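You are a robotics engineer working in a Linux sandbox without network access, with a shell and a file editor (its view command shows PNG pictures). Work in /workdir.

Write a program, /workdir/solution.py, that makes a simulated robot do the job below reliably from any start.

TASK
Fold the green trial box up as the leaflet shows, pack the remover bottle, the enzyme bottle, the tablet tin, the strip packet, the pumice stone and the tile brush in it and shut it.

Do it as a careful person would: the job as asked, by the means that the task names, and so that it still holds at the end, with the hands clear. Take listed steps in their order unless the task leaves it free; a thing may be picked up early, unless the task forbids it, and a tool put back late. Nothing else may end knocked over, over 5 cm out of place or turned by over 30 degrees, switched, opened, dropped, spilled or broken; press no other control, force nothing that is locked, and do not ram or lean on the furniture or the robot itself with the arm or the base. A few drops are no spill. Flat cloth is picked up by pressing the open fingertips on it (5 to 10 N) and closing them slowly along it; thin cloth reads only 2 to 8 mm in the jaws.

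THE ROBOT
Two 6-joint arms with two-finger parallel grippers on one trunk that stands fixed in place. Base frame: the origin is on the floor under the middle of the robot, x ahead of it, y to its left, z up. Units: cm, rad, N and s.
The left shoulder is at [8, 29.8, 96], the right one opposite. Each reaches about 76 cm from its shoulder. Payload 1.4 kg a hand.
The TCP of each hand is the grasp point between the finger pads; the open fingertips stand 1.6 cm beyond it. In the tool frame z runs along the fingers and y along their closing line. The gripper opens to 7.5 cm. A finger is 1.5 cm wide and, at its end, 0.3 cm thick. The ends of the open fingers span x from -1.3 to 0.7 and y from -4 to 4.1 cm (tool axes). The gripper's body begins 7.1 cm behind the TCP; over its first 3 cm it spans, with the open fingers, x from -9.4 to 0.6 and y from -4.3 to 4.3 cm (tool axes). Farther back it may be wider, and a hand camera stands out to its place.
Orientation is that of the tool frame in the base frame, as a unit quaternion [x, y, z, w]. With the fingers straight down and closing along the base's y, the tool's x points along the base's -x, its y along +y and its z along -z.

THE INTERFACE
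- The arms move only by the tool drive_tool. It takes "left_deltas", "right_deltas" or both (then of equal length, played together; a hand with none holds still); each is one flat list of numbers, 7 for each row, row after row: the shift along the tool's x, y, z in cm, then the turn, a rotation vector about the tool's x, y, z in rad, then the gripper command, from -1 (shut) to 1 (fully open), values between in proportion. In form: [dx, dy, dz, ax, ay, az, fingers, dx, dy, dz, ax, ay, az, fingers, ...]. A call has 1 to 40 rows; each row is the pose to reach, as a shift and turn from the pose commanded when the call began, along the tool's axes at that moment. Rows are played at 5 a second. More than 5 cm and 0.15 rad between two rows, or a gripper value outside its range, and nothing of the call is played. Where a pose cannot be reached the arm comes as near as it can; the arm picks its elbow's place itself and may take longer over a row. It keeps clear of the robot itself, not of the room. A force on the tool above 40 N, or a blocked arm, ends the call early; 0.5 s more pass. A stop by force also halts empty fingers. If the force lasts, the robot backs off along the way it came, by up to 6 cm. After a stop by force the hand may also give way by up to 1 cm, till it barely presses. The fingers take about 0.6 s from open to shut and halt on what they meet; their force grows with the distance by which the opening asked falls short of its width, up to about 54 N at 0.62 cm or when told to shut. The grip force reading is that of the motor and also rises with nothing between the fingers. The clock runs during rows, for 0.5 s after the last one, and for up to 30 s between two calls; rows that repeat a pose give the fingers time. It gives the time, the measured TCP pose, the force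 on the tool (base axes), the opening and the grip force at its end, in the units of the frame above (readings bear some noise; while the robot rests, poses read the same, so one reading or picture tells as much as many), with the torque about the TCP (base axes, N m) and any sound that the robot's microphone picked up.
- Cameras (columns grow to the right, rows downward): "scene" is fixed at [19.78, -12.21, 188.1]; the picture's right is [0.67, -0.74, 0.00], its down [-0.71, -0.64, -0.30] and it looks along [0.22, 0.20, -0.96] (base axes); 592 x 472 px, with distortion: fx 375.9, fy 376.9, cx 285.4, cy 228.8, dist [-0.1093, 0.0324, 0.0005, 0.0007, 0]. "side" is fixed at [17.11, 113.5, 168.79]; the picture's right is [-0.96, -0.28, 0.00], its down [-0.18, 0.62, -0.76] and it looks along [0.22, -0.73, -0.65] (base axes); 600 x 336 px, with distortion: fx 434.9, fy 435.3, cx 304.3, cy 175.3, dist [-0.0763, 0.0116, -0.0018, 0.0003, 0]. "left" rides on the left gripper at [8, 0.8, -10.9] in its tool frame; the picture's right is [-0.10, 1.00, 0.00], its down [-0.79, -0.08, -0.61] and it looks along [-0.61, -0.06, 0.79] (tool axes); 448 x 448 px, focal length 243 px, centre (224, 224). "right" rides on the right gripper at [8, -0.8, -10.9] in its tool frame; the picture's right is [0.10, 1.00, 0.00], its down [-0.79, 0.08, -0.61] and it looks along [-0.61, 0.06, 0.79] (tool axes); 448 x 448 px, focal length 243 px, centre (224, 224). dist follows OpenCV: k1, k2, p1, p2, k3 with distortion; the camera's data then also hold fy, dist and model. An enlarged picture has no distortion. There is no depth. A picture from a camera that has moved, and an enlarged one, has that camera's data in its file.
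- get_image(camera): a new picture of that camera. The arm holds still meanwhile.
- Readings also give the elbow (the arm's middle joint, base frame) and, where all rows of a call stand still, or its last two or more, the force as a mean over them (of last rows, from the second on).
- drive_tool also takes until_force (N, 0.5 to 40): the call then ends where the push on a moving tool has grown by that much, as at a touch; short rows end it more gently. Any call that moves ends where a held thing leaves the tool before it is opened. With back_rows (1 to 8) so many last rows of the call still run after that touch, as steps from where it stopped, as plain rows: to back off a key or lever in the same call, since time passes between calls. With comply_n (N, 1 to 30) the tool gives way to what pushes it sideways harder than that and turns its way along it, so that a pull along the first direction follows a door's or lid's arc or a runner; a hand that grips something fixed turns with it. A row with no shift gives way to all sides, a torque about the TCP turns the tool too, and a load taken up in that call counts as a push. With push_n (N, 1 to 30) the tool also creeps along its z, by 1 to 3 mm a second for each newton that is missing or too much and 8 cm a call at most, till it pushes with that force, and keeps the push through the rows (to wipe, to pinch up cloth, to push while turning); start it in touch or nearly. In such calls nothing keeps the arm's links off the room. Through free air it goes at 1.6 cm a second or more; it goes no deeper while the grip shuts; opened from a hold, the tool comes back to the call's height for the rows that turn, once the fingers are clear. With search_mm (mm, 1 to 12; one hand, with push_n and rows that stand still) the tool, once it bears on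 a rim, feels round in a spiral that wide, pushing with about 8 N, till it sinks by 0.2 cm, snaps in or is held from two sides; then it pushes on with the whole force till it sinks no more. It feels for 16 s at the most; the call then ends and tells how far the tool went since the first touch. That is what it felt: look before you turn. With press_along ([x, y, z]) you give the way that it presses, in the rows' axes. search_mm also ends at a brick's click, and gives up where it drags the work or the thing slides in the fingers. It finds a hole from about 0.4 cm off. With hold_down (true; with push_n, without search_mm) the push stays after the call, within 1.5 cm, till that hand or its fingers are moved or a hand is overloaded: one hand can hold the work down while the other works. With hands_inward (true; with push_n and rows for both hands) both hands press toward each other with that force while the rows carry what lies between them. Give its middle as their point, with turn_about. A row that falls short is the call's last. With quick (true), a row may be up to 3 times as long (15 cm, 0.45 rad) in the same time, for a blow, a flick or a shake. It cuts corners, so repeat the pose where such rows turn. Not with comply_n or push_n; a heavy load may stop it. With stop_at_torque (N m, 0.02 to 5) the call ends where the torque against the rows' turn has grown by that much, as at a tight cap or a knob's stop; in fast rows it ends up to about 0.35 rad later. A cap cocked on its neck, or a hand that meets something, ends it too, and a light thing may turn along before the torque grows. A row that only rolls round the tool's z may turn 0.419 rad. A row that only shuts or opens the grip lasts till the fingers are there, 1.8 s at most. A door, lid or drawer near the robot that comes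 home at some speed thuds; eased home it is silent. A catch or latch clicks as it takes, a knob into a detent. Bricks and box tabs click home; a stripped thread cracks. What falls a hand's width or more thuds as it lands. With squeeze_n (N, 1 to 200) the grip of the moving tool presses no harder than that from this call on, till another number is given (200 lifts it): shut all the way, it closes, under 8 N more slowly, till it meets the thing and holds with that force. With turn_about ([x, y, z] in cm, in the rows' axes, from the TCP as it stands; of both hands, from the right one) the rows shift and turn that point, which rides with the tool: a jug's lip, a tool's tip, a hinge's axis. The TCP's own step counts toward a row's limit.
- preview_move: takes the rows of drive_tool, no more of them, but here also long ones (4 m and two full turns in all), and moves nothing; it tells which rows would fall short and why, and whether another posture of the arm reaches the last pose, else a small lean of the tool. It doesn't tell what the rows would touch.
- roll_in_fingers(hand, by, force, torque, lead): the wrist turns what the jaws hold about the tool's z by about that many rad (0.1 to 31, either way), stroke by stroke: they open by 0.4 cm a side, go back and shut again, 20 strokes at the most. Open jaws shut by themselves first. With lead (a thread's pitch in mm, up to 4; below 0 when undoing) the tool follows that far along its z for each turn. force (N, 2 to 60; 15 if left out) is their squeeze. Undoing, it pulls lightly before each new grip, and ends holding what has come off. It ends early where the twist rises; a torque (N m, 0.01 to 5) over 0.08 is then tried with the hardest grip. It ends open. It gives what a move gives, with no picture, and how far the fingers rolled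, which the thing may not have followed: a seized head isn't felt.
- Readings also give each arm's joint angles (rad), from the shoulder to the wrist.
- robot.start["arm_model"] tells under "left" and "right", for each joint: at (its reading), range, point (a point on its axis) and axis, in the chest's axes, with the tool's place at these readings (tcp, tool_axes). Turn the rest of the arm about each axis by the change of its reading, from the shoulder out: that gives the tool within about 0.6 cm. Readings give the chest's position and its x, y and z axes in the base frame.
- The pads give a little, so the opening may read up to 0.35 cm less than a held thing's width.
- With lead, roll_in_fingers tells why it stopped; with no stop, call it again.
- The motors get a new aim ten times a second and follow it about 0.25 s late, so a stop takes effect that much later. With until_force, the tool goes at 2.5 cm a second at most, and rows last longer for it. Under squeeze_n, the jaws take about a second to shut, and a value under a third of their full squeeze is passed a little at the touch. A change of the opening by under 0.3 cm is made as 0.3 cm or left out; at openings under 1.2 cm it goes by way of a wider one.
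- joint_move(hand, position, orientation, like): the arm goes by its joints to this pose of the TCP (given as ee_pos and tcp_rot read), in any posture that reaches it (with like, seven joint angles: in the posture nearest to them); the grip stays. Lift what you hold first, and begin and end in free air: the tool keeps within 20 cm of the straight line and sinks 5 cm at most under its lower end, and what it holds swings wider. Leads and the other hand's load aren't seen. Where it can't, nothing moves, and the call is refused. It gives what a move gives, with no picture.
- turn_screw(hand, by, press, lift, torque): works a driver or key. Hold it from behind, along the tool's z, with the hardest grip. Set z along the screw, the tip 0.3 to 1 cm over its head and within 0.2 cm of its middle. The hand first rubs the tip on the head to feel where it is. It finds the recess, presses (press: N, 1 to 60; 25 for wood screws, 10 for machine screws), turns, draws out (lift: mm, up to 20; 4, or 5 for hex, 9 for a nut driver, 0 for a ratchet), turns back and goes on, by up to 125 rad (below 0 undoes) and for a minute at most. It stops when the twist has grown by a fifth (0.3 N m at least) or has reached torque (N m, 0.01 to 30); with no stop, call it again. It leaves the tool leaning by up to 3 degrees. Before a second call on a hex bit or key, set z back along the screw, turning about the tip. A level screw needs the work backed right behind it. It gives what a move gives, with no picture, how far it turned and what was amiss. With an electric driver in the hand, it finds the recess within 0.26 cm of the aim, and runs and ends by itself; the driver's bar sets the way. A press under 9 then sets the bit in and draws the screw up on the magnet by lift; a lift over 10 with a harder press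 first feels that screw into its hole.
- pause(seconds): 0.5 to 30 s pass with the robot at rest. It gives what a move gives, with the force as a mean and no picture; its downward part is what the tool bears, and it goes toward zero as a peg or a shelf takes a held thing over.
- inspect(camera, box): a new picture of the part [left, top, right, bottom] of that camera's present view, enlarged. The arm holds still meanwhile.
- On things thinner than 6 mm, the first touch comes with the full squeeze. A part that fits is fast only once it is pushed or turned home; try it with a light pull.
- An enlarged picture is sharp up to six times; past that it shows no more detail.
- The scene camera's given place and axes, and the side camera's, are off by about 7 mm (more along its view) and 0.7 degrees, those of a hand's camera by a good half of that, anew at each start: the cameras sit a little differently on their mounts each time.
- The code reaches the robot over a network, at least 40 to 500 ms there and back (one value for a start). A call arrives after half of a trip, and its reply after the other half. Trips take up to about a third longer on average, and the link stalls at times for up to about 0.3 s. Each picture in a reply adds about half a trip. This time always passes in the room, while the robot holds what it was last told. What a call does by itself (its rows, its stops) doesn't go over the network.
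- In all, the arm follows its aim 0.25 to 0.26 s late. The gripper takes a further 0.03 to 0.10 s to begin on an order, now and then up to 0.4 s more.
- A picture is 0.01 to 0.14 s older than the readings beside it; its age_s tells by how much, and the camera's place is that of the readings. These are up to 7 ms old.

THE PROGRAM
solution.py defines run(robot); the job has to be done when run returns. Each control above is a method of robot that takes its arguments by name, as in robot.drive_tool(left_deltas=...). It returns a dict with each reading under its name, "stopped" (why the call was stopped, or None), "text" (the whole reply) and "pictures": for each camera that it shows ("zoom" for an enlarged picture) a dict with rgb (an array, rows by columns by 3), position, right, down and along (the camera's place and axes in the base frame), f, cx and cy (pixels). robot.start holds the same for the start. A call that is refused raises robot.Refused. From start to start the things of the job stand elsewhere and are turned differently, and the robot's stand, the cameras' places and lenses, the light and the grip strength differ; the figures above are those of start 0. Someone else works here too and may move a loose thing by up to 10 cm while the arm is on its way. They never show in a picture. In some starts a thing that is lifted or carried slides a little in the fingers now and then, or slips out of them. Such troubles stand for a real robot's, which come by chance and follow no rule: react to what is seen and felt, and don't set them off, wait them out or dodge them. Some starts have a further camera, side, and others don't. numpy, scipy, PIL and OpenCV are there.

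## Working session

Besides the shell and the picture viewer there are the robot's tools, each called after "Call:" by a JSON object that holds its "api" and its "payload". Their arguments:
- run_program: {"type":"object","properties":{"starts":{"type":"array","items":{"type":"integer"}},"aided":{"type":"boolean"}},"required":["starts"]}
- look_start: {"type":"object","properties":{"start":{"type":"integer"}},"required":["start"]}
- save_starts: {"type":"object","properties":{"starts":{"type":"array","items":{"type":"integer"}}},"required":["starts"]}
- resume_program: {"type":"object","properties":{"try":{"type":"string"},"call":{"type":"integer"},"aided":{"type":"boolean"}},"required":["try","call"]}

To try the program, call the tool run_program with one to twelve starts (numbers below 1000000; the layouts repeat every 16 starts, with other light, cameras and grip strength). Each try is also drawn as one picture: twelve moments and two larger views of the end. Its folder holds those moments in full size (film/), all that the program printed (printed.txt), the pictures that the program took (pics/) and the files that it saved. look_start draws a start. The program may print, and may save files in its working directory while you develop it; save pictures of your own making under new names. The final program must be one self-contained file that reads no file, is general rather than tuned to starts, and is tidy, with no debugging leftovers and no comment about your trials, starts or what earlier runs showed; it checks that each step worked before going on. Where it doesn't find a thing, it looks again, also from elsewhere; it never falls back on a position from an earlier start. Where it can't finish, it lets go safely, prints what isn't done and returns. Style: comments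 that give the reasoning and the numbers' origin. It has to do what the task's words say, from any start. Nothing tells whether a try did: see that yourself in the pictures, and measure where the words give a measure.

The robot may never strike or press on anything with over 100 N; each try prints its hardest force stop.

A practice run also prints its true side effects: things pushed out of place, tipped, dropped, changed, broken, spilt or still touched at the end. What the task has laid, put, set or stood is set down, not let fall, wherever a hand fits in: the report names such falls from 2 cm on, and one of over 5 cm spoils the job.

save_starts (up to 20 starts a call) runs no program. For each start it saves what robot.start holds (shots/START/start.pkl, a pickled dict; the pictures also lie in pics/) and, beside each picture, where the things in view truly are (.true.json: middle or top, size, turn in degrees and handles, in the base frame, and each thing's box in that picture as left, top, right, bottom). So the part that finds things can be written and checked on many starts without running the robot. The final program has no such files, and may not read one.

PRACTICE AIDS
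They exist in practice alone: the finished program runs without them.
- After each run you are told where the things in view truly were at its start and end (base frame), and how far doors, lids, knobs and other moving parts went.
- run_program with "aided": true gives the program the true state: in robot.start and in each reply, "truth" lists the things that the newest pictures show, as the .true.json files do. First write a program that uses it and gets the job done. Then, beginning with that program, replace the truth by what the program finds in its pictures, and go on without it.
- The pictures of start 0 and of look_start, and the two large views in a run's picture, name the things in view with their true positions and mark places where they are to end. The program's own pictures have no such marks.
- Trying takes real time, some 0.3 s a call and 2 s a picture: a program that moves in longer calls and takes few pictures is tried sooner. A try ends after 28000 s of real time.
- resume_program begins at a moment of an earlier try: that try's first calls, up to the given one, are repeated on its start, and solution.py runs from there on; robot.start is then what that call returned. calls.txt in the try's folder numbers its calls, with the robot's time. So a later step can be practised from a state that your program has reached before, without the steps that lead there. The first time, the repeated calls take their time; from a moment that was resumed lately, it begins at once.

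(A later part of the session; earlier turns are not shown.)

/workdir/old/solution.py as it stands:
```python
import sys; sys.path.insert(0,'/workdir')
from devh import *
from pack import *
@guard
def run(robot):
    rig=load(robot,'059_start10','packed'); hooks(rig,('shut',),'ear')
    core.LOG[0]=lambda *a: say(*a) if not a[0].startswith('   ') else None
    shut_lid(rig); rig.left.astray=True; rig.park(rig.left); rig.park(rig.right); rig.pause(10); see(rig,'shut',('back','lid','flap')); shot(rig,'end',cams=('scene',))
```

```bash
cd /workdir; cat solution.py devh.py
```

```text
import sys; sys.path.insert(0,'/workdir')
from devh import *
@guard
def run(robot):
    rig=load(robot,'062_start11',86); hooks(rig); s=-1; out=s*U
    (finger, arc), holder = chosen(plan_side(rig, rig.box, s), "side")
    hold(rig,*holder); approach(rig, finger.to(arc.at(0, 1) + 4 * UP))
    edge=arc.hinge+5.15*out; H=finger.hand
    def st(tag,*w,pk=False,**k):
        rig.move(*w,**k); say(tag,finger.where()-edge,'felt',rig.box.R.T@H.felt,'hold',rig.holder.where())
        if pk: peek('a')
    at=lambda a: arc.hinge+5.15*arc.ray(a)
    for lean,down,push,lift in ((18,2,12,0),(18,5,12,2),(8,4,12,2),(18,4,16,2),(8,4,16,2)):
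        say('----',lean,down,push,lift)
        level=finger.level; finger=Finger(H,rig.box,ramp(out,lean,42,-1 if (ramp(out,18,42,-1)==finger.R).all() or (ramp(out,8,42,-1)==finger.R).all() else 1),7.5); finger.level=level
        rig.move(finger.to(edge+out+2*UP))
        touch_down(rig,finger,edge+0.9*out)
        st('done',finger.to(edge,-0.3*push*out-down*UP,3),finger.to(edge,-push*out-down*UP,4),finger.to(edge,-push*out,2),finger.to(at(12),-push*out+lift*UP,5),finger.to(at(22),-0.9*push*out+lift*UP,5),
           finger.to(at(22),-0.9*push*out+lift*UP,2),finger.to(at(14),-0.35*push*out,4),pk=True)
        got=finger.where()
        rig.move(finger.to(got + 0.5*UP, rows=3), finger.to(edge + 1.5*out + (got[2] + 1) * UP)); peek('rest')
        if rig.robot.truth['near']['now']>1.5: break
"""development harness: logging, truth, checkpoints"""
import numpy as np, pickle, sys, cv2, time, traceback, os
import core
np.set_printoptions(precision=2,suppress=True,linewidth=260)
FILE=open('log.txt','w')
def say(*a): print(*a,file=FILE,flush=True)
core.LOG[0]=say
import job
from job import *
SH={'left side':'near','right side':'far','left back ear':'near back ear','right back ear':'far back ear','left front ear':'near front ear','right front ear':'far front ear',
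    'front wall':'front','wall top':'top','inner wall':'inner','back wall':'back','lid':'lid','lid flap':'flap','left lid wing':'near wing','right lid wing':'far wing'}
def short(n): return n.replace('near ','n').replace('far ','f').replace('back ear','BE').replace('front ear','FE')
TIMES={}
class Proxy:
    def __init__(s,robot,n=0,truth=None):
        s.r=robot; s.n=n; s.start=robot.start; s.Refused=robot.Refused; s.truth=truth or {}; s.moved=n; s.t=0; s.note(robot.start)
    def note(s,r):
        for t in r.get('truth',[]) or []:
            n=t['name'].replace('green trial box ',''); s.truth[SH.get(n,n)]=dict(t,seen=s.n)
    def __getattr__(s,name):
        def f(**k):
            s.n+=1; t=time.time(); r=getattr(s.r,name)(**k); s.last=r
            if name in('get_image','inspect'): s.note(r)
            else: s.moved=s.n
            c=TIMES.setdefault(name,[0,0,0]); c[0]+=1; c[1]+=time.time()-t; now=r.get('t',s.t); c[2]+=now-s.t; s.t=now
            x=[f'{a}:{b}' for a,b in r.items() if not any(w in a for w in('left_','right_','chest','joints allow','pictures','text','truth','taken','times','stop','out of reach')) and a!='t' and b is not None]
            if x: say('   #',s.n,x)
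            return r
        return f
    def fresh(s): return {n:t for n,t in s.truth.items() if t['seen']>s.moved}
look0=Rig.look
def look(rig,camera,box=None):
    v=look0(rig,camera,box)
    if isinstance(rig.robot,Proxy):
        p=dict(next(iter(rig.robot.last['pictures'].values()))); p['rgb']=cv2.imencode('.png',p['rgb'])[1]
        v.meta=dict(pic=p,camera=camera,p=v.p,R=v.R,wood=rig.wood.get(camera,WOOD),solids=[np.array(list(product(*zip(*PLATE))))]+[s for h in rig.hands.values() for s in h.solids(h.name!=camera)])
    return v
Rig.look=look
def unpack(m):
    v=View(dict(m['pic'],rgb=cv2.imdecode(m['pic']['rgb'],1)),m['wood']); v.p,v.R,v.camera=m['p'],m['R'],m['camera']; v.hide(m['solids']); return v
def mine(rig,t):
    """a true place in the program's frame"""
    a,b=rig.first; return Frame(*a.at(*b.local(np.array(t['centre'])))[:2],rad(t['yaw'])+a.yaw-b.yaw)
def angles(T): return ' '.join(f"{short(k)}={t['now']:.0f}" for k,t in sorted(T.items()) if 'now' in t and (abs(t['now'])>1.5 or k in('far','near','front')))
def hooks(rig,assist=False,pics=('shut',)):
    P=rig.robot; os.makedirs('obs',exist_ok=True)
    def peek(tag,*a):
        T=P.fresh()
        if tag=='observed':
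            views,free=a; b=rig.box; t=T.get('green trial box')
            if not hasattr(rig,'first') and P.truth: t0=P.truth['green trial box']; rig.first=Frame(*b.p[:2],b.yaw),Frame(*t0['centre'][:2],rad(t0['yaw']))
            true=t and mine(rig,t)
            pickle.dump(dict(views=[v.meta for v in views],free=free,box=(*b.p[:2],b.yaw),angles=b.angles,truth=T,true=true and (*true.p[:2],true.yaw)),open(f'obs/{P.n:03d}.pkl','wb'))
            err=true and np.r_[true.local(b.p)[:2],np.degrees(wrap(b.yaw-true.yaw))]
            bad=[n for n in free if n in T and abs(T[n]['now']-b.angles[n])>8]+(['pose'] if t and not b.angles.get('base') and apart(true,b)>0.8 else [])
            say(f'  [{P.n} t{P.t:.0f}]','VISBAD '+str(bad) if bad else 'est',b.p[:2],round(np.degrees(b.yaw),1),{short(n):round(b.angles[n]) for n in free},'err',err,'TRUE',angles(T))
            if assist:
                for n in bad:
                    if n=='pose': b.place(*true.p[:2],true.yaw)
                    else: b.angles[n]=T[n]['now']
        elif tag=='item':
            view,kind,found=a; t=T.get(kind.name); true=t and mine(rig,t)
            pickle.dump(dict(views=[view.meta],kind=kind.name,found=(found.p,found.R),truth=T),open(f'obs/{P.n:03d}_item.pkl','wb'))
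            if t: say(f'  [{P.n}] item err',true.local(found.p)[:2],round((np.degrees(found.yaw-true.yaw)+90)%180-90),'z',t['centre'][2],'tilt',t['tilt'],'in box',rig.box.local(true.p)[:2])
        elif P.truth:
            cam=rig.holder.hand.other.name if rig.holder else 'scene'; v=rig.look(cam)
            if tag in pics: keep(v,f'{tag}{P.n}_{cam}')
            say(f'  [{P.n}] {tag}:',angles(P.fresh()))
    core.LOG[1]=peek
def keep(view,name,box=None):
    im=view.rgb[:,:,::-1]; im=np.clip(im*(110/np.median(im)),0,255).astype(np.uint8)
    if box is not None:
        im[np.isnan(view.card)]//=2
        for x in rim(view,*box.seen_from(view),panel_poses(box.angles)).px: cv2.circle(im,tuple(np.round(x).astype(int)),1,(0,0,255),-1)
    if name: cv2.imwrite(name+'.png',im)
    return im
def save(rig):
    P=rig.robot; rig.robot=None; reply,rig.reply=getattr(rig,'reply',None),None; fixed=rig.fixed; rig.fixed={c:copy(v) for c,v in fixed.items()}
    for v in rig.fixed.values(): v.rgb=v.tint=v.card=None
    pickle.dump((rig,P.n,P.truth),open(f'obs/st_{P.n}.pkl','wb')); rig.robot,rig.reply,rig.fixed=P,reply,fixed
def load(robot,run,n):
    rig,n,truth=pickle.load(open(f'/workdir/runs/{run}/obs/st_{n}.pkl','rb')); rig.robot=robot and Proxy(robot,n,truth); return rig
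def play(rig,first=0,last=8,**k):
    """the job's stages with a checkpoint before each step"""
    hooks(rig,**k)
    def logger(*a):
        if a[0]=='STEP': save(rig); a=(*a,f'@{rig.robot.n}',f't{rig.robot.t:.0f}',time.strftime('%H:%M'))
        if not a[0].startswith('   travel') or a[-1]>0: say(*a)
    core.LOG[0]=logger
    for number in range(first,last+1):
        logger('STEP',f'== stage {number}')
        try: STAGES[number][1](rig)
        except (Trouble,rig.robot.Refused) as e:
            say('FAILED',number,e,[f"{f.name}:{f.lineno}" for f in traceback.extract_tb(sys.exc_info()[2])][1:]); rig.back_off(); return
    logger('STEP','== end'); say('DONE')
def guard(f):
    def run(robot):
        t=time.time(); say('began',time.strftime('%H:%M:%S'))
        try: f(robot)
        except Exception: say("EXC",[f"{f.name}:{f.lineno}" for f in traceback.extract_tb(sys.exc_info()[2])][1:],repr(sys.exc_info()[1]))
        say('took %.0f s, cpu %.0f'%(time.time()-t,time.process_time()),'calls,real,robot:',{k:np.round(v).tolist() for k,v in TIMES.items()})
    return run
job.print=say
def explain(rig,ways,walls=(),others=()):
    for w in ways:
        q=w.joints()
        if q is None: print('  no ik'); continue
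        H=w.hand; c,a,r,sl=b=H.body(q,w.width,w.force)
        print('  q',q,'plate %.1f %.1f'%(plate_gap(c,r),plate_gap(a,r)),'slack %.1f'%sl,'table %.1f'%((c[8:,2]-r[8:]).min()-TABLE),
          ' '.join('%s %.1f'%(k[:4],Cloud(o).gap(c,r)) for k,o in rig.obstacles.items() if Cloud(o).gap(c,r)<3),'walls %.1f'%Cloud(*walls).gap(c[8:],r[8:]),'other %.1f'%min([mutual_gap(b,o) for o in others]+[99]))
```

```bash
cd /workdir; ls runs | tail -8; for d in runs/063* runs/064* runs/065*; do echo == $d; cut -c1-220 $d/log.txt 2>/dev/null | tail -40; done
```

```text
062_start3
062_start4
062_start5
062_start6
062_start7
062_start8
063_start11
064_start11
== runs/063_start11
began 14:53:05
PLAN side -4.8 1.6
   travel left [0.35 1.01 1.   0.93 1.56 0.79] vias 0 short 0.0
  hold left [2. 6. 0.] [-0.95  0.43 -0.42] [ 5.87  2.65 21.79]
   travel right [ 0.46  0.54  1.99  0.16  0.86 -1.53] vias 0 short 0.0
  observe 0 ['scene', 'right'] 205 [1. 1.] [0.07 0.08] [] [0.03 0.01] -0.0
  [92 t233] est [52.54  4.  ] 22.2 {} err [ 0.01 -0.01  0.19] TRUE far=0 front=-0 near=0
---- 2 12 4.5
  down [-0.45 -0.14  0.14] level 0.0
  down [-0.09  0.02 -0.03] level 0.14
down [-0.99  0.02  0.  ] [-1.46 -3.1   9.05]
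edge [-0.47 -0.23  0.17] felt [-6.35 -0.96  5.48] way [-0.54  1.   -1.    1.   -1.   -1.  ] dq [ -4.  33. -32. -97.  14. -31.] hold [ 0.91  6.43 -0.52]
push [-0.13 -0.53  0.28] felt [-13.16  -2.56   4.43] way [ 0.96  1.   -0.43 -0.88 -1.    0.95] dq [  -3.   12.  -63. -318.   39.  -52.] hold [ 0.91  6.43 -0.52]
free [-0.07 -0.52  0.3 ] felt [-12.04  -3.58   6.79] way [ 0.96  1.    0.97 -0.88 -1.    0.95] dq [  -3.    3.  -45. -325.   24.  -53.] hold [ 0.91  6.43 -0.52]
STOP stopped in row 4 (right hand): the arm was blocked (hand on something outside); the commanded pose is now the measured one [] [('left', array([ 4.13,  3.33, 24.2 ]), np.float64(4.7), np.float64(9.9)), ('right', arra
EXC ['run:20', 'st:10', 'move:308', 'play:250', 'send:281'] Trouble('stopped in row 4 (right hand): the arm was blocked (hand on something outside); the commanded pose is now the measured one')
took 78 s, cpu 2 calls,real,robot: {'drive_tool': [11.0, 73.0, 248.0], 'inspect': [1.0, 2.0, 0.0], 'get_image': [1.0, 2.0, 0.0]}
== runs/064_start11
began 14:57:16
PLAN side -4.8 1.6
   travel left [0.35 1.01 1.   0.93 1.56 0.79] vias 0 short 0.0
  hold left [2. 6. 0.] [-0.95  0.43 -0.42] [ 4.42  3.26 22.65]
   travel right [ 0.46  0.54  1.99  0.16  0.86 -1.53] vias 0 short 0.0
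  observe 0 ['scene', 'right'] 209 [1. 1.] [0.07 0.08] [] [-0.    0.01] -0.1
  [92 t233] est [52.52  3.99] 22.2 {} err [-0.02  0.    0.18] TRUE far=0 front=-0 near=0
---- 18 2 12 0
  down [-0.22 -0.12  0.19] level 0.0
done [-0.34 -0.34  0.62] felt [-4.55 -1.28 -0.16] hold [ 1.    6.47 -0.49]
  [96] a: far=0 front=-0 near=5
  [98] rest: far=0 front=-0 near=1
---- 18 5 12 2
  down [-0.26 -0.06 -0.  ] level 0.19
done [-0.39 -0.33  0.79] felt [-3.57 -0.79 -0.49] hold [ 1.04  6.49 -0.49]
  [102] a: far=0 front=-0 near=8
  [104] rest: far=0 front=-0 near=1
---- 8 4 12 2
  down [-0.1  -0.08  0.  ] level 0.19
done [-0.37 -0.27  0.76] felt [-3.8   0.07 -0.79] hold [ 1.05  6.48 -0.44]
  [108] a: far=0 front=-0 near=7
  [110] rest: far=0 front=-0 near=1
---- 18 4 16 2
  down [-0.3  -0.14  0.01] level 0.19
done [-0.2  -0.51  0.71] felt [-5.28 -1.18 -0.13] hold [ 1.09  6.44 -0.44]
  [114] a: far=0 front=-0 near=7
  [116] rest: far=0 front=-0 near=1
---- 8 4 16 2
  down [-0.17 -0.07 -0.  ] level 0.2
done [-0.16 -0.42  0.69] felt [-6.06 -1.58 -0.06] hold [ 1.07  6.46 -0.49]
  [120] a: far=0 front=-0 near=6
  [122] rest: far=0 front=-0 near=1
took 211 s, cpu 2 calls,real,robot: {'drive_tool': [24.0, 188.0, 297.0], 'inspect': [1.0, 2.0, 0.0], 'get_image': [11.0, 19.0, 0.0]}
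== runs/065*
```

```bash
cd /workdir; cat things.py pack.py lid.py
```

```text
from calib import *

TINTS = dict(wood=(0, 0), shade=(-0.04, -0.22), cut=(-0.12, -0.45), card=CARD_TINT, pale=(0.09, 0.28), green=(0.85, 0.66),
             yellow=(-0.16, -1.2), orange=(-0.28, -0.8), red=(-0.85, -0.5), rust=(-0.27, -0.15), purple=(-0.42, 0.36), blue=(0.75, 1.3))


def brick(u0, u1, width, z0, z1):
    return np.array(list(product((u0, u1), (-width / 2, width / 2), (z0, z1))))


def block(size):
    return np.stack(np.meshgrid(*(np.linspace(-a / 2, a / 2, int(a) + 2) for a in size)), -1).reshape(-1, 3) + size[2] / 2 * UP


BOTTLE = [brick(-4.4, 2.6, 4.0, 0.1, 2.2), brick(2.6, 4.4, 1.7, 0.4, 1.9)]
TIN = [np.array([(2.55 * np.cos(a), 2.55 * np.sin(a), z) for a in np.radians(range(0, 360, 20)) for z in (0, 2.3)])]
Kind = namedtuple("Kind", "name size solids colours mark spot across")
KINDS = [Kind("remover bottle", (9.0, 4.2, 2.3), BOTTLE, "pale green card yellow orange", ("yellow orange", 0.03), (-5.9, -2.6), U),
         Kind("enzyme bottle", (9.0, 4.2, 2.3), BOTTLE, "orange yellow red rust purple pale cut", ("orange yellow cut", 0.15), (-0.45, -2.6), U),
         Kind("tablet tin", (5.2, 5.2, 2.3), TIN, "pale green card", ("green card", 0.12), (5.5, -4.5), U),
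         Kind("strip packet", (8.5, 3.4, 2.0), [brick(-4.2, 4.2, 3.3, 0, 2.0)], "purple red rust orange yellow pale", ("purple", 0.35), (-4.3, 5.0), V),
         Kind("pumice stone", (6.5, 3.4, 2.2), [brick(-3.15, 3.15, 3.2, 0.1, 2.1)], "pale", ("pale", 0.8), (5.6, 1.1), V),
         Kind("tile brush", (7.2, 2.8, 2.3), [brick(-3.5, 3.5, 2.7, 0.9, 2.3)], "blue green", ("blue", 0.5), (5.0, 5.4), V)]


def colour_map(view, colours):
    """1 where the nearest of the known tints is one of these, else 0; nan where the view is hidden."""
    if view.nearest is None:
        view.nearest = np.argmin([np.square(view.tint - np.float32(tint)).sum(2) for tint in TINTS.values()], 0)
    return np.isin(view.nearest, [list(TINTS).index(colour) for colour in colours]) + 0 * view.tint[..., 0]


def spot_item(view, kind, near, reach, most=180, allowed=None, on_card=False):
    """The best (score, frame) for this thing within reach (cm) and most (degrees) of a frame, which need not lie on the table."""
    own = colour_map(view, [colour for colour in kind.colours.split() if not (on_card and colour in ("card", "cut"))])
    mark, middle = colour_map(view, kind.mark[0].split()) / kind.mark[1], kind.size[2] / 2 * UP
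    found, turns = copy(near), 0 if kind.solids is TIN else 1
    for reach, yaws, cell in ((reach, np.arange(-most, most + 1, 10), 0.5), (1.2, np.arange(-10, 11, 2.5), 0.2), (0.4, np.arange(-3, 4, 1.0), 0.1)):
        score, shift, yaw = search(view, own, mark, [points - middle for points in kind.solids], found.at(*middle), found.R, reach,
                                   np.unique(turns * np.radians(yaws)), cell, 0.6 if on_card else 1.0, allowed)
        found.p, found.R, found.yaw = found.at(*shift), found.R @ turn(UP, yaw), found.yaw + yaw
    return score, found


def box_surface(box, name):
    """A frame on the inner face of one of the box's panels."""
    turned, shift = panel_poses(box.angles)[name]
    surface = Frame(yaw=box.yaw)
    surface.p, surface.R = box.at(*(turned @ (PANEL_CLOUDS[name].mean(0) + CARD / 2 * UP) + shift)), box.R @ turned
    return surface


def look_round(rig):
    """Views with where to search in them (frame, reach, on the card?): the table's halves, the box, then the table from the hands."""
    box = rig.box

    def bare(view):
        view.hide([rig.obstacles["leaflet"], *(plate @ box.R.T + box.p for plate in box.plates())])
        return view
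    for camera, side in product(rig.fixed, (1, -1)):
        yield bare(rig.zoom(camera, np.array(list(product((14, 80), (-5 * side, 65 * side), [TABLE]))), 0)), Frame(47, 30 * side), 35, False
    for surface in (box_surface(box, "base"), box_surface(box, "lid")):
        for view in filter(None, [vantage(rig, free_hands(rig), surface.p, -surface.R[:, 2], 28)]):
            yield view, surface, 9, True
    for x, y in product((30, 58), (45, 20, -20, -45)):
        for view in filter(None, [vantage(rig, free_hands(rig), np.array([x, y, TABLE]), -UP, 36)]):
            yield bare(view), Frame(x, y), 18, False


def find_items(rig, kinds):
    """Find these things anywhere on the table or the box."""
    missing = list(kinds)
    for kind in kinds:
        rig.items.pop(kind.name, None)
        rig.obstacles.pop(kind.name, None)

    def vacant(points):
        taken = Cloud(*(cloud * [1, 1, 0] for cloud in rig.obstacles.values()))
        return (points[..., 0] > 13) & (taken.tree.query(points * [1, 1, 0], distance_upper_bound=2)[0] > 1)

    for view, near, reach, on_card in look_round(rig):
        for kind in missing[:]:
            score, item = spot_item(view, kind, near, reach, allowed=vacant, on_card=on_card)
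            log("  seen", view.camera, kind.name, round(score, 2), item.p[:2], round(np.degrees(item.yaw)))
            if score > 0.66:
                note_item(rig, kind, item)
                missing.remove(kind)
        if not missing:
            return
    raise Trouble(f"the {missing[0].name} isn't to be found")


def note_item(rig, kind, item):
    rig.items[kind.name], rig.obstacles[kind.name] = item, block(kind.size) @ item.R.T + item.p
from lid import *

GRIP_HEIGHT = 0.7


class Grasp:
    """A way to take a thing by its long sides and to set it down elsewhere. Taken with a lean, it rolls square to the pads."""

    def __init__(self, hand, kind, source, target, slant, flip, lean, offset):
        self.hand, self.width, self.lean = hand, kind.size[1], lean
        self.square, R = ramp(V, 0, slant, flip), ramp(V, lean, slant, flip)
        point = lowest(self.square, 0) * [1, 0, 1] if slant else (-0.1, 0, TIP)
        self.taker, self.putter = Finger(hand, source, R, 0.0, point), Finger(hand, target, self.square, 0.0, point)
        self.spot = np.array([offset, 0, self.height(0.6)])

    def height(self, play):
        return max(GRIP_HEIGHT, 0.35 + np.sin(rad(abs(self.lean))) * (self.width + play + 0.6) / 2)

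    def take(self, above=0.0, play=None, rows=1):
        width = 0.0 if play is None else min(self.width + play, 7.5)
        return self.taker.to((self.spot[0], 0, self.height(play or 0.6) + above), rows=rows, width=width)

    def put(self, above=0.0, play=None, force=(0, 0, 0), rows=1):
        return self.putter.to(self.spot + above * UP, force, rows, width=0.0 if play is None else self.width + play)


def turned(place, angle):
    other = copy(place)
    other.yaw, other.R = place.yaw + angle, place.R @ turn(UP, angle)
    return other


def in_box(rig, item):
    return np.abs(rig.box.local(item.p)[:2]).max() < 9.2


def others(rig, kind):
    return [cloud for name, cloud in rig.obstacles.items() if name != kind.name]


def plan_item(rig, kind, item, target):
    is_round, play = kind.solids is TIN, 1.2 if in_box(rig, item) else 2.4

    def options():
        for hand, yaw, slant, flip, way, lean, offset in product(rig.hands.values(), np.radians(range(0, 180, 20)) if is_round else [0], (0, 15, -15, 30, 42),
                                                                 (1, -1), (0, np.pi), (0, 10, -10, 20, -20), (0,) if is_round else (0, 1.5, -1.5)):
            g = Grasp(hand, kind, turned(item, yaw), turned(target, way), slant, flip, lean, offset)
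            swing = abs(wrap(g.putter.frame.yaw - g.taker.frame.yaw))
            yield abs(slant) / 30 + (lean / 12) ** 2 + abs(offset) / 2 + swing / 15, (g, play), [g.take(0, play), g.take(), g.take(6, play), g.put(0, 0.6), g.put(8, 0.6)]
    return Site([cloud for cloud in others(rig, kind) if np.abs(rig.box.local(cloud.mean(0))[:2]).max() > 9.2], [raised(rig.box)]).choose(options())


def shove(rig, kind, target):
    """Slide a thing that can't be taken where it lies to a better place, with the shut fingertips."""
    item = rig.items[kind.name]
    around, points = others(rig, kind) + [rig.box.cloud()], block(kind.size) @ item.R.T
    free, ways = Cloud(*around), [(length, turn(UP, rad(a)) @ U) for length in (5, 9) for a in range(0, 360, 30)]
    for length, way in sorted(ways, key=lambda w: w[0] + abs(np.linalg.norm(item.p + w[0] * w[1] - [12, np.sign(item.p[1]) * 28, TABLE]) - 32)):
        there = Frame(*(item.p + length * way)[:2], item.yaw)
        if there.p[0] < rig.edge + 4 or min(free.gap(item.p + t * way + points, 0) for t in (length / 2, length)) < 1.5 or plan_item(rig, kind, there, target).margin < 0.8:
            continue
        ahead = np.abs(points @ cross(UP, way)) < 1.2
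        start = item.p - TABLE * UP + ((points[ahead] @ way).min() - 1.2) * way + 0.8 * UP

        def options():
            for hand, azimuth, tilt, spin in product(rig.hands.values(), range(0, 360, 30), (10, 25, 37, 48), range(-180, 180, 30)):
                finger = Finger(hand, Frame(), leaning(azimuth, tilt, spin))
                path = [finger.to(start + 5 * UP), finger.to(start), finger.to(start + (length + 1) * way), finger.to(start + length * way + 5 * UP)]
                yield tilt / 20, path, path
        choice = Site(around, [rig.obstacles[kind.name]]).choose(options())
        if choice.margin > -0.3:
            path = chosen(choice, f"slide the {kind.name}")
            rig.go(path[0])
            rig.move(*path[1:], speed=6)
            return note_item(rig, kind, there)


def look_at_item(rig, view, kind):
    """Find a thing again near where it was, in a hand's view from above; if it isn't there, its place is forgotten."""
    item, box = rig.items.pop(kind.name), rig.box
    del rig.obstacles[kind.name]
    for plate in box.plates():
        normal = cross(plate[1] - plate[0], plate[2] - plate[1])
        if (box.local(view.p) - plate[0]) @ normal * ((box.local(item.p + UP) - plate[0]) @ normal) < 0:
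            view.hide([plate @ box.R.T + box.p])
    inside = item.p[2] > TABLE + 0.1 or in_box(rig, item)
    for reach, most, least in ((2, 20, 0.5 if inside else 0.7), (12, 180, 0.68)):
        score, found = spot_item(view, kind, item, reach, most, on_card=inside)
        log("  item", kind.name, round(score, 2), item.local(found.p)[:2], round(np.degrees(wrap(found.yaw - item.yaw))))
        peek("item", view, kind, found)
        if score > least:
            note_item(rig, kind, found)
            return True
    return False


def pick_up(rig, kind, target):
    """Plan, go above the thing and look; plan anew if it lies elsewhere by then."""
    for _ in range(5):
        if kind.name not in rig.items:
            for hand in rig.hands.values():
                rig.park(hand)
            find_items(rig, [kind])
        item = rig.items[kind.name]
        choice = plan_item(rig, kind, item, target)
        if choice.margin < -0.5 and not in_box(rig, item):
            shove(rig, kind, target)
            item = rig.items[kind.name]
            choice = plan_item(rig, kind, item, target)
        g, play = chosen(choice, f"take the {kind.name}")
        log("grasp", g.hand.name, g.taker.R[:, 2], g.spot)
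        rig.park(g.hand.other)
        rig.go(g.take(7 if in_box(rig, item) else 5, play))
        if not look_at_item(rig, rig.look(g.hand.name), kind):
            continue
        found = rig.items[kind.name]
        if np.linalg.norm(found.p - item.p) > 2 or abs(wrap(found.yaw - item.yaw)) > 0.3:
            continue
        g.taker.frame = turned(found, g.taker.frame.yaw - item.yaw)
        rig.move(g.take(2.2, play))
        g.taker.trim = (g.spot - g.taker.where()) * (U + V)
        rig.move(g.take(0, play), g.take(0, 0.6, 3), g.take(rows=2), rest=5, squeeze_n=25)
        log("  took", g.hand.width, g.taker.where() - g.spot, g.taker.trim)
        if abs(g.hand.width - g.width) < 0.7:
            return g
        rig.move(g.take(0, play, 3), g.take(7, play), squeeze_n=200)
    raise Trouble(f"the {kind.name} can't be taken")


def set_down(rig, g):
    rig.move(g.put(3))
    g.putter.trim = (g.spot - g.putter.where()) * (U + V)
    rig.move(g.put(1.2), g.put(-0.2, None, -2 * UP, 4), rest=3)
    log("  set", g.hand.width, g.putter.where() - g.spot, g.putter.trim, g.hand.felt)
    g.hand.load = None
    rig.move(g.put(0, 0.6, rows=3), g.put(0, 0.6, rows=2), g.put(8, 0.6), squeeze_n=200)


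def transfer(rig, kind, target):
    """Take a thing to the place that target() gives, and see where it has come to lie."""
    g = pick_up(rig, kind, target())
    hand, source, way = g.hand, rig.items[kind.name], g.putter.frame.yaw - target().yaw
    held = np.r_[g.taker.where()[0], g.spot[1:]]
    hand.load = (block(kind.size) - held) @ g.square + g.taker.point
    del rig.obstacles[kind.name]
    try:
        rig.move(g.take(7 if in_box(rig, source) else 5))
        g.spot = held
        rig.go(g.put(7 if in_box(rig, target()) else 5))
        if in_box(rig, target()):
            observe(rig)
        g.putter.frame = turned(target(), way)
        if abs(hand.width - g.width) > 0.8:
            raise Trouble(f"the {kind.name} has slipped")
        set_down(rig, g)
    except Trouble:
        p, R = hand.now()
        along = R @ g.square.T @ U
        note_item(rig, kind, Frame(*p[:2], np.arctan2(along[1], along[0])))
        if hand.load is not None and abs(hand.width - g.width) < 0.8 and "left the tool" not in str(rig.reply["stopped"]):
            del rig.obstacles[kind.name]
            g.putter.frame = g.taker.frame
            try:
                rig.go(g.put(7))
                set_down(rig, g)
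            finally:
                note_item(rig, kind, source)
        raise
    note_item(rig, kind, g.putter.frame)
    look_at_item(rig, rig.look(hand.name), kind)


def packing_place(box, kind):
    place = Frame(*box.at(*kind.spot, 0)[:2], box.yaw + np.arctan2(-kind.across[0], kind.across[1]))
    place.p[2] += CARD
    return place


def packed(rig, kind, play):
    """Whether a thing lies within play (cm) of its place, and clear of where the wings and the flap come down."""
    item = rig.items.get(kind.name)
    if item is None:
        return False
    u, v, _ = rig.box.local(np.vstack(kind.solids) @ item.R.T + item.p).T
    return np.linalg.norm(rig.box.local(item.p)[:2] - kind.spot) < play and np.abs(u).max() < 9.35 and v.min() > -7.75


def work_zone(box, stations):
    """Points that the blank passes over on its way to these stations, and that the hands need round it there."""
    flat = np.vstack(list(PANEL_CLOUDS.values()))[::2]
    room = np.vstack([block((42, 24, 0))[::2], block((14, 8, 0))[::2] - 23 * V])
    places = [Frame(*(box.p + t * (s.p - box.p))[:2], box.yaw + t * wrap(s.yaw - box.yaw)) for s in stations for t in np.linspace(0, 1, 7)]
    return np.vstack([flat @ place.R.T + place.p for place in places] + [room @ s.R.T + s.p for s in stations])


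def put_aside(rig, kind, zone):
    """Take a thing to the nearest vacant place outside the zone from which it is easily taken again."""
    if kind.name not in rig.items:
        return find_items(rig, [kind])
    item, around = rig.items[kind.name], Cloud(*(cloud * [1, 1, 0] for cloud in others(rig, kind)))
    places = [Frame(x, y, item.yaw + yaw) for x in np.arange(max(min(item.p[0], rig.box.p[0] - 8), 26), 62, 3) for y in range(-57, 58, 3) for yaw in (0, np.pi / 2)]
    for place in sorted(places, key=lambda place: np.linalg.norm(place.p - item.p) + abs(place.yaw - item.yaw)):
        points = block((*kind.size[:2], 0))[::2] @ place.R.T + place.p
        if zone.gap(points, 0) > 3.5 and around.gap(points * [1, 1, 0], 0) > 3.5 and plan_item(rig, kind, place, place).score > -0.3:
            log("aside", kind.name, item.p[:2], place.p[:2])
            return transfer(rig, kind, lambda: place)
    raise Trouble(f"there is no room to put the {kind.name} aside")
from fold import *

WALL_GRIP = np.array([0, -8.8, 2.2])


def front_grips(hand, box):
    """Ways to take the box by its double front wall: (cost, finger, place)."""
    for u, slant, flip in product((0, -4, 4), (0, 15, 30, -15), (1, -1)):
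        finger = Finger(hand, box, ramp(-V, 0, slant, flip), 0.0, (0, 0, TIP))
        finger.spot = WALL_GRIP + u * U
        yield abs(u) / 8 + abs(slant) / 40, finger, finger.spot


def moved(finger, box, force=(0, 0, 0), rows=1):
    """The waypoint that puts the box there, for a finger that grips its front wall."""
    turned, shift = panel_poses(box.angles)["base"]
    return Finger(finger.hand, box, turned @ finger.R, 0.0, finger.point).to(turned @ finger.spot + shift - CARD / 2 * UP, force, rows)


def take_wall(rig, finger, place):
    rig.park(finger.hand.other)
    approach(rig, finger.to(place + 7 * UP, width=4.5))
    rig.move(finger.to(place, width=4.5), finger.to(place, rows=5), rest=4, squeeze_n=35)
    log("  wall", finger.hand.name, finger.where() - place, finger.hand.width)
    rig.holder, finger.spot = finger, place
    if not 0.6 < finger.hand.width < 1.3:
        raise Trouble("the fingers missed the front wall")
    follow_grip(rig)


def follow_grip(rig):
    """The box goes where the hand that grips its wall goes."""
    finger = rig.holder
    p, R = finger.hand.now()
    along, (turned, shift) = R @ finger.R.T @ U, panel_poses(rig.box.angles)["base"]
    yaw = np.arctan2(along[1], along[0])
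    rig.box.place(*(p + R @ finger.point - turn(UP, yaw) @ (turned @ finger.spot + shift))[:2], yaw)


def leave_wall(rig):
    finger, rig.holder = rig.holder, None
    rig.move(finger.to(finger.spot, rows=3), finger.to(finger.spot, width=3.5, rows=3), finger.to(finger.spot + 7 * UP, width=3.5), squeeze_n=200)


def shift_box(rig, target, later=()):
    """The right hand puts the box there by its front wall and keeps it so; its grip is to serve for the later places too."""
    def options():
        for cost, finger, place in front_grips(rig.right, rig.box):
            yield cost, (finger, place), [finger.to(place + 7 * UP), *(moved(finger, b, -10 * UP) for b in (rig.box, target, *later))]
    if not rig.holder:
        take_wall(rig, *chosen(Site(rig.obstacles.values()).choose(options()), "take the front wall"))
    if apart(rig.box, target) > 2 or rig.box.angles.get("base", 0) != target.angles.get("base", 0):
        rig.park(rig.left)
        rig.move(moved(rig.holder, rig.box, UP, 3), moved(rig.holder, target, UP), moved(rig.holder, target, -10 * UP, 4), speed=6)
        rig.box.angles["base"] = target.angles.get("base", 0)
        follow_grip(rig)


def tip_tray(rig):
    """Tip the tray up about the back crease while the lid stays on the table."""
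    box = rig.box

    def tipped(finger, place, angle):
        hinge = np.array([place[0], 9.15, 0.1])
        return finger.to(hinge, -min(angle, 60) / 10 * UP, 1, turn(U, -rad(angle)) @ finger.R, point=finger.point + finger.R.T @ (hinge - place))

    def options():
        for hand, top in product(rig.hands.values(), (85, 78, 70, 60)):
            for cost, finger, place in front_grips(hand, box):
                yield cost + (85 - top) / 6, (finger, place, top), [finger.to(place + 7 * UP), *(tipped(finger, place, a) for a in (0, top / 2, top))]
    let_go(rig)
    finger, place, top = chosen(Site(rig.obstacles.values()).choose(options()), "tip the tray")
    log("tip", finger.hand.name, place, top)
    take_wall(rig, finger, place)
    rig.move(*(tipped(finger, place, a) for a in np.linspace(0, top, 26)), rest=15)
    peek("tipped", "back")
    rig.move(*(tipped(finger, place, a) for a in np.linspace(top, 0, 20)), finger.to(place))
    follow_grip(rig)
    box.angles["back"] = 0.33 * top
    leave_wall(rig)


def pinching(hand, box, name, point, R, angles, width, rows):
    """The waypoint of a fingertip at a point of the flat blank, once it is folded to these angles."""
    turned, shift = panel_poses(angles)[name]
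    return Finger(hand, box, turned @ R, width, (0, 0, TIP)).to(turned @ point + shift, rows=rows)


def pinch(rig, hand, open_, shut):
    rig.move(open_, shut, rest=3)
    log("  pinched", hand.width, hand.felt)
    if hand.width < 0.08:
        raise Trouble("the fingers missed the card")


def fold_wing(rig, s):
    box, hand, name = rig.box, rig.left, SIDES[s] + " wing"

    def options():
        for splay, lift in product((0, 15), (0, 15)):
            along = -V * np.cos(rad(splay)) - s * U * np.sin(rad(splay))

            def to(wing, width=0.0, draw=0.0, rows=1, R=frame(along, np.cross(along, -s * U)), lift=lift):
                angles = {**box.angles, name: wing, "back": box.angles["back"] + lift * np.clip((wing - 85) / 60, 0, 1)}
                return pinching(hand, box, name, [13.0 * s, 27.9, 0] - draw * R[:, 2], R, angles, width, rows)
            yield splay / 30 + lift / 40, to, [to(start, 4.5, 5), to(start), to(75), to(148), to(85, 2, 5)]
    observe(rig, "back")
    start = box.angles.get(name, 0)
    to = chosen(Site(rig.obstacles.values(), other=rig.right.body_now()).choose(options()), f"fold the {name}")
    rig.go(to(start, 4.5, 5))
    pinch(rig, hand, to(start, 4.5), to(start, rows=4))
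    rig.move(*(to(a) for a in np.linspace(start, 148, 16)), rest=15)
    peek("held", name)
    rig.move(*(to(a) for a in np.linspace(140, 85, 7)), to(85, 2.2, rows=3), to(85, 2.2, 6))
    box.angles[name] = 84


def fold_flap(rig):
    box, hand = rig.box, rig.left

    def options():
        for u, slant, flip, low in product((0, -4, 4), (0, 20, 40), (1, -1), (45, 32)):
            def to(flap, back, width=0.0, draw=0.0, rows=1, u=u, R=frame(-V * np.cos(rad(slant)) + U * np.sin(rad(slant)), UP * flip)):
                return pinching(hand, box, "flap", [u, 33.6, 0] - draw * R[:, 2], R, {**box.angles, "flap": flap, "back": back}, width, rows)
            yield slant / 80 + (50 - low) / 30 + abs(u) / 10, (to, low), \
                [to(start, rest, 4.5, 6), to(start, rest), to(60, (rest + low) / 2), to(125, low), to(72, rest, 3, 6)]
    observe(rig, "back")
    start, rest = box.angles.get("flap", 0), box.angles["back"]
    to, low = chosen(Site(rig.obstacles.values(), other=rig.right.body_now()).choose(options()), "fold the flap")
    rig.go(to(start, rest, 4.5, 6))
    pinch(rig, hand, to(start, rest, 4.5), to(start, rest, rows=4))
    rig.move(*(to(*angles) for angles in np.linspace((start, rest), (125, low), 20)), rest=15)
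    peek("held", "flap")
    rig.move(*(to(*angles) for angles in np.linspace((118, low), (72, rest), 7)), to(72, rest, 3, rows=3), to(72, rest, 3, 6))
    box.angles["flap"] = 69


def outside(name, v, off=0.0, **angles):
    """A point on the outer face of the back wall, lid or flap."""
    turned, shift = panel_poses({"back": 90, **angles})[name]
    return turned @ [0, v, -CARD / 2 - off] + shift


def miss(waypoint, box):
    p, R = waypoint.hand.now()
    return box.R.T @ (p + R @ waypoint.point - waypoint.place)


def shut_lid(rig):
    box, left, right = rig.box, rig.left, rig.right
    now = box.angles["back"], box.angles.get("lid", 0)
    course = [(45, 5, 29, 0.5), (60, 15, 28, 1), (72, 28, 26, 1.5), (81, 42, 24, 2), (87, 52, 23, 2.5), (90, 58, 22.5, 3)]
    course = [c for c in course[:-1] if c[0] + c[1] > sum(now) + 8] + course[-1:]
    course.insert(0, (*now, course[0][2] + 0.5, 0))
    stop, rest = np.array([0, 9.6, 4.3]), np.array([0, -8.0, 6.1])

    def pushers():
        for lean, slant, flip in product((60, 50), (0, 15, 30), (1, -1)):
            finger = Finger(left, box, ramp(V, lean, slant, flip), 0.0, (-0.1, 0, TIP))

            def to(back, lid, v, force, off=0.0, draw=0.0, finger=finger):
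                normal = panel_poses({"back": back, "lid": lid})["lid"][0] @ UP
                return finger.to(outside("lid", v + draw, 0.3 + off, back=back, lid=lid), force * normal, 4)
            yield slant / 30 + (60 - lean) / 20, (finger, to), [to(*course[0], 2.5, 6), to(*course[0], 2.5), *(to(*c) for c in course), finger.to(stop, -6 * V)]

    def jaws():
        for slant, flip in product((0, 15, 30), (1, -1)):
            def to(lid, flap, force=(0, 0, 0), shift=(0, 0, 0), lean=None, width=None, rows=3, slant=slant, flip=flip):
                upper, lower = outside("lid", 31.74 - 2.7, lid=lid), outside("flap", 31.74 + 2.8, lid=lid, flap=flap)
                _, dv, dz = upper - lower
                width = width or np.hypot(dv, dz)
                R = ramp(-V, np.degrees(np.arctan2(dz, dv)) if lean is None else lean, slant, flip)
                return Finger(right, box, R, width, (-0.1, pad_side(R, V) * width / 2, TIP)).to(upper + shift, force, rows)
            yield slant / 30, to, [to(50, 70, lean=20, width=7.5), to(64, 70), to(66, 112, 5 * V), to(80, 110, 5 * V), to(90, 90, -8 * UP, lean=10, width=7.5)]
    site = Site(rig.obstacles.values())
    (back, push), vee = chosen(site.choose(pushers()), "lift the lid"), chosen(site.choose(jaws()), "tuck the flap in")
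    front = Finger(right, box, frame((0, np.sin(rad(48)), -np.cos(rad(48))), U), 6.0, (-0.1, 0, TIP))
    rig.park(left)
    approach(rig, front.to(rest + 4 * UP))
    rig.move(front.to(rest + 0.5 * UP), front.to(rest, -10 * UP, 5))
    rig.holder, front.spot = front, rest
    rig.go(push(*course[0], 2.5, 6))
    rig.move(push(*course[0], 2.5), *(push(*c) for c in course))
    log("  down", left.felt, back.where() - outside("lid", 22.5, 0.3, lid=58))
    rig.move(front.to(rest, rows=3), front.to(rest - 6 * V + 1.5 * UP))
    box.angles.update(back=90, lid=58)
    rig.holder, back.spot = back, back.where()
    peek("shut", "back", "lid", "flap")
    rig.go(vee(46, 70, lean=20, width=7.5))
    rig.move(vee(63, 70, -1.5 * UP, lean=20, width=7.5, rows=8))
    rig.move(back.to(back.where() + (0, 2, 1)), back.to((0, 11.5, 8)), back.to(stop + 1.5 * V), back.to(stop, -2 * V, 4))
    log("  backed", back.where() - stop, miss(vee(63, 70, lean=20, width=7.5), box))
    peek("shut", "back", "lid", "flap")
    rig.move(vee(64, 60, -1.5 * UP), *(vee(64, f, (f - 60) / 52 * 3 * V - 1.5 * UP) for f in (80, 96, 112)), back.to(stop, -2 * V, 3), back.to(stop, -4 * V, 9))
    trim = np.zeros(3)
    for _ in range(3):
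        error = miss(vee(64, 112, shift=(back.where() - stop) * V), box) * (V + UP)
        log("  folded", error, back.where() - stop, right.felt, left.felt)
        peek("shut", "back", "lid", "flap")
        if np.abs(error).max() < 0.35:
            break
        trim -= error
        rig.move(vee(64, 112, 3 * V - 1.5 * UP, trim))
    rig.move(vee(79, 112, 3 * V - 2.5 * UP, trim, rows=8))
    log("  entered", miss(vee(79, 112), box), right.felt)
    peek("shut", "back", "lid", "flap")
    rig.move(vee(80, 75, -3 * UP, rows=5), vee(80, 90, -3 * UP, lean=12, width=7.5, rows=8), back.to(stop, -2 * V, 5))
    log("  free", miss(vee(80, 90, lean=12, width=7.5), box), right.felt)
    rig.move(vee(90, 90, -5 * UP, lean=12, width=7.5, rows=10), rest=10)
    log("  pressed", miss(vee(90, 90, lean=12, width=7.5), box), right.felt)
    peek("shut", "back", "lid", "flap")
    rig.holder = None
    rig.move(vee(90, 90, lean=12, width=7.5), vee(90, 90, shift=6 * UP, lean=12, width=7.5, rows=8), back.to(stop, rows=2), back.to(stop + 3 * V + 2 * UP))
    box.angles.update(back=90, lid=90, flap=90)
    rig.park(left)
```

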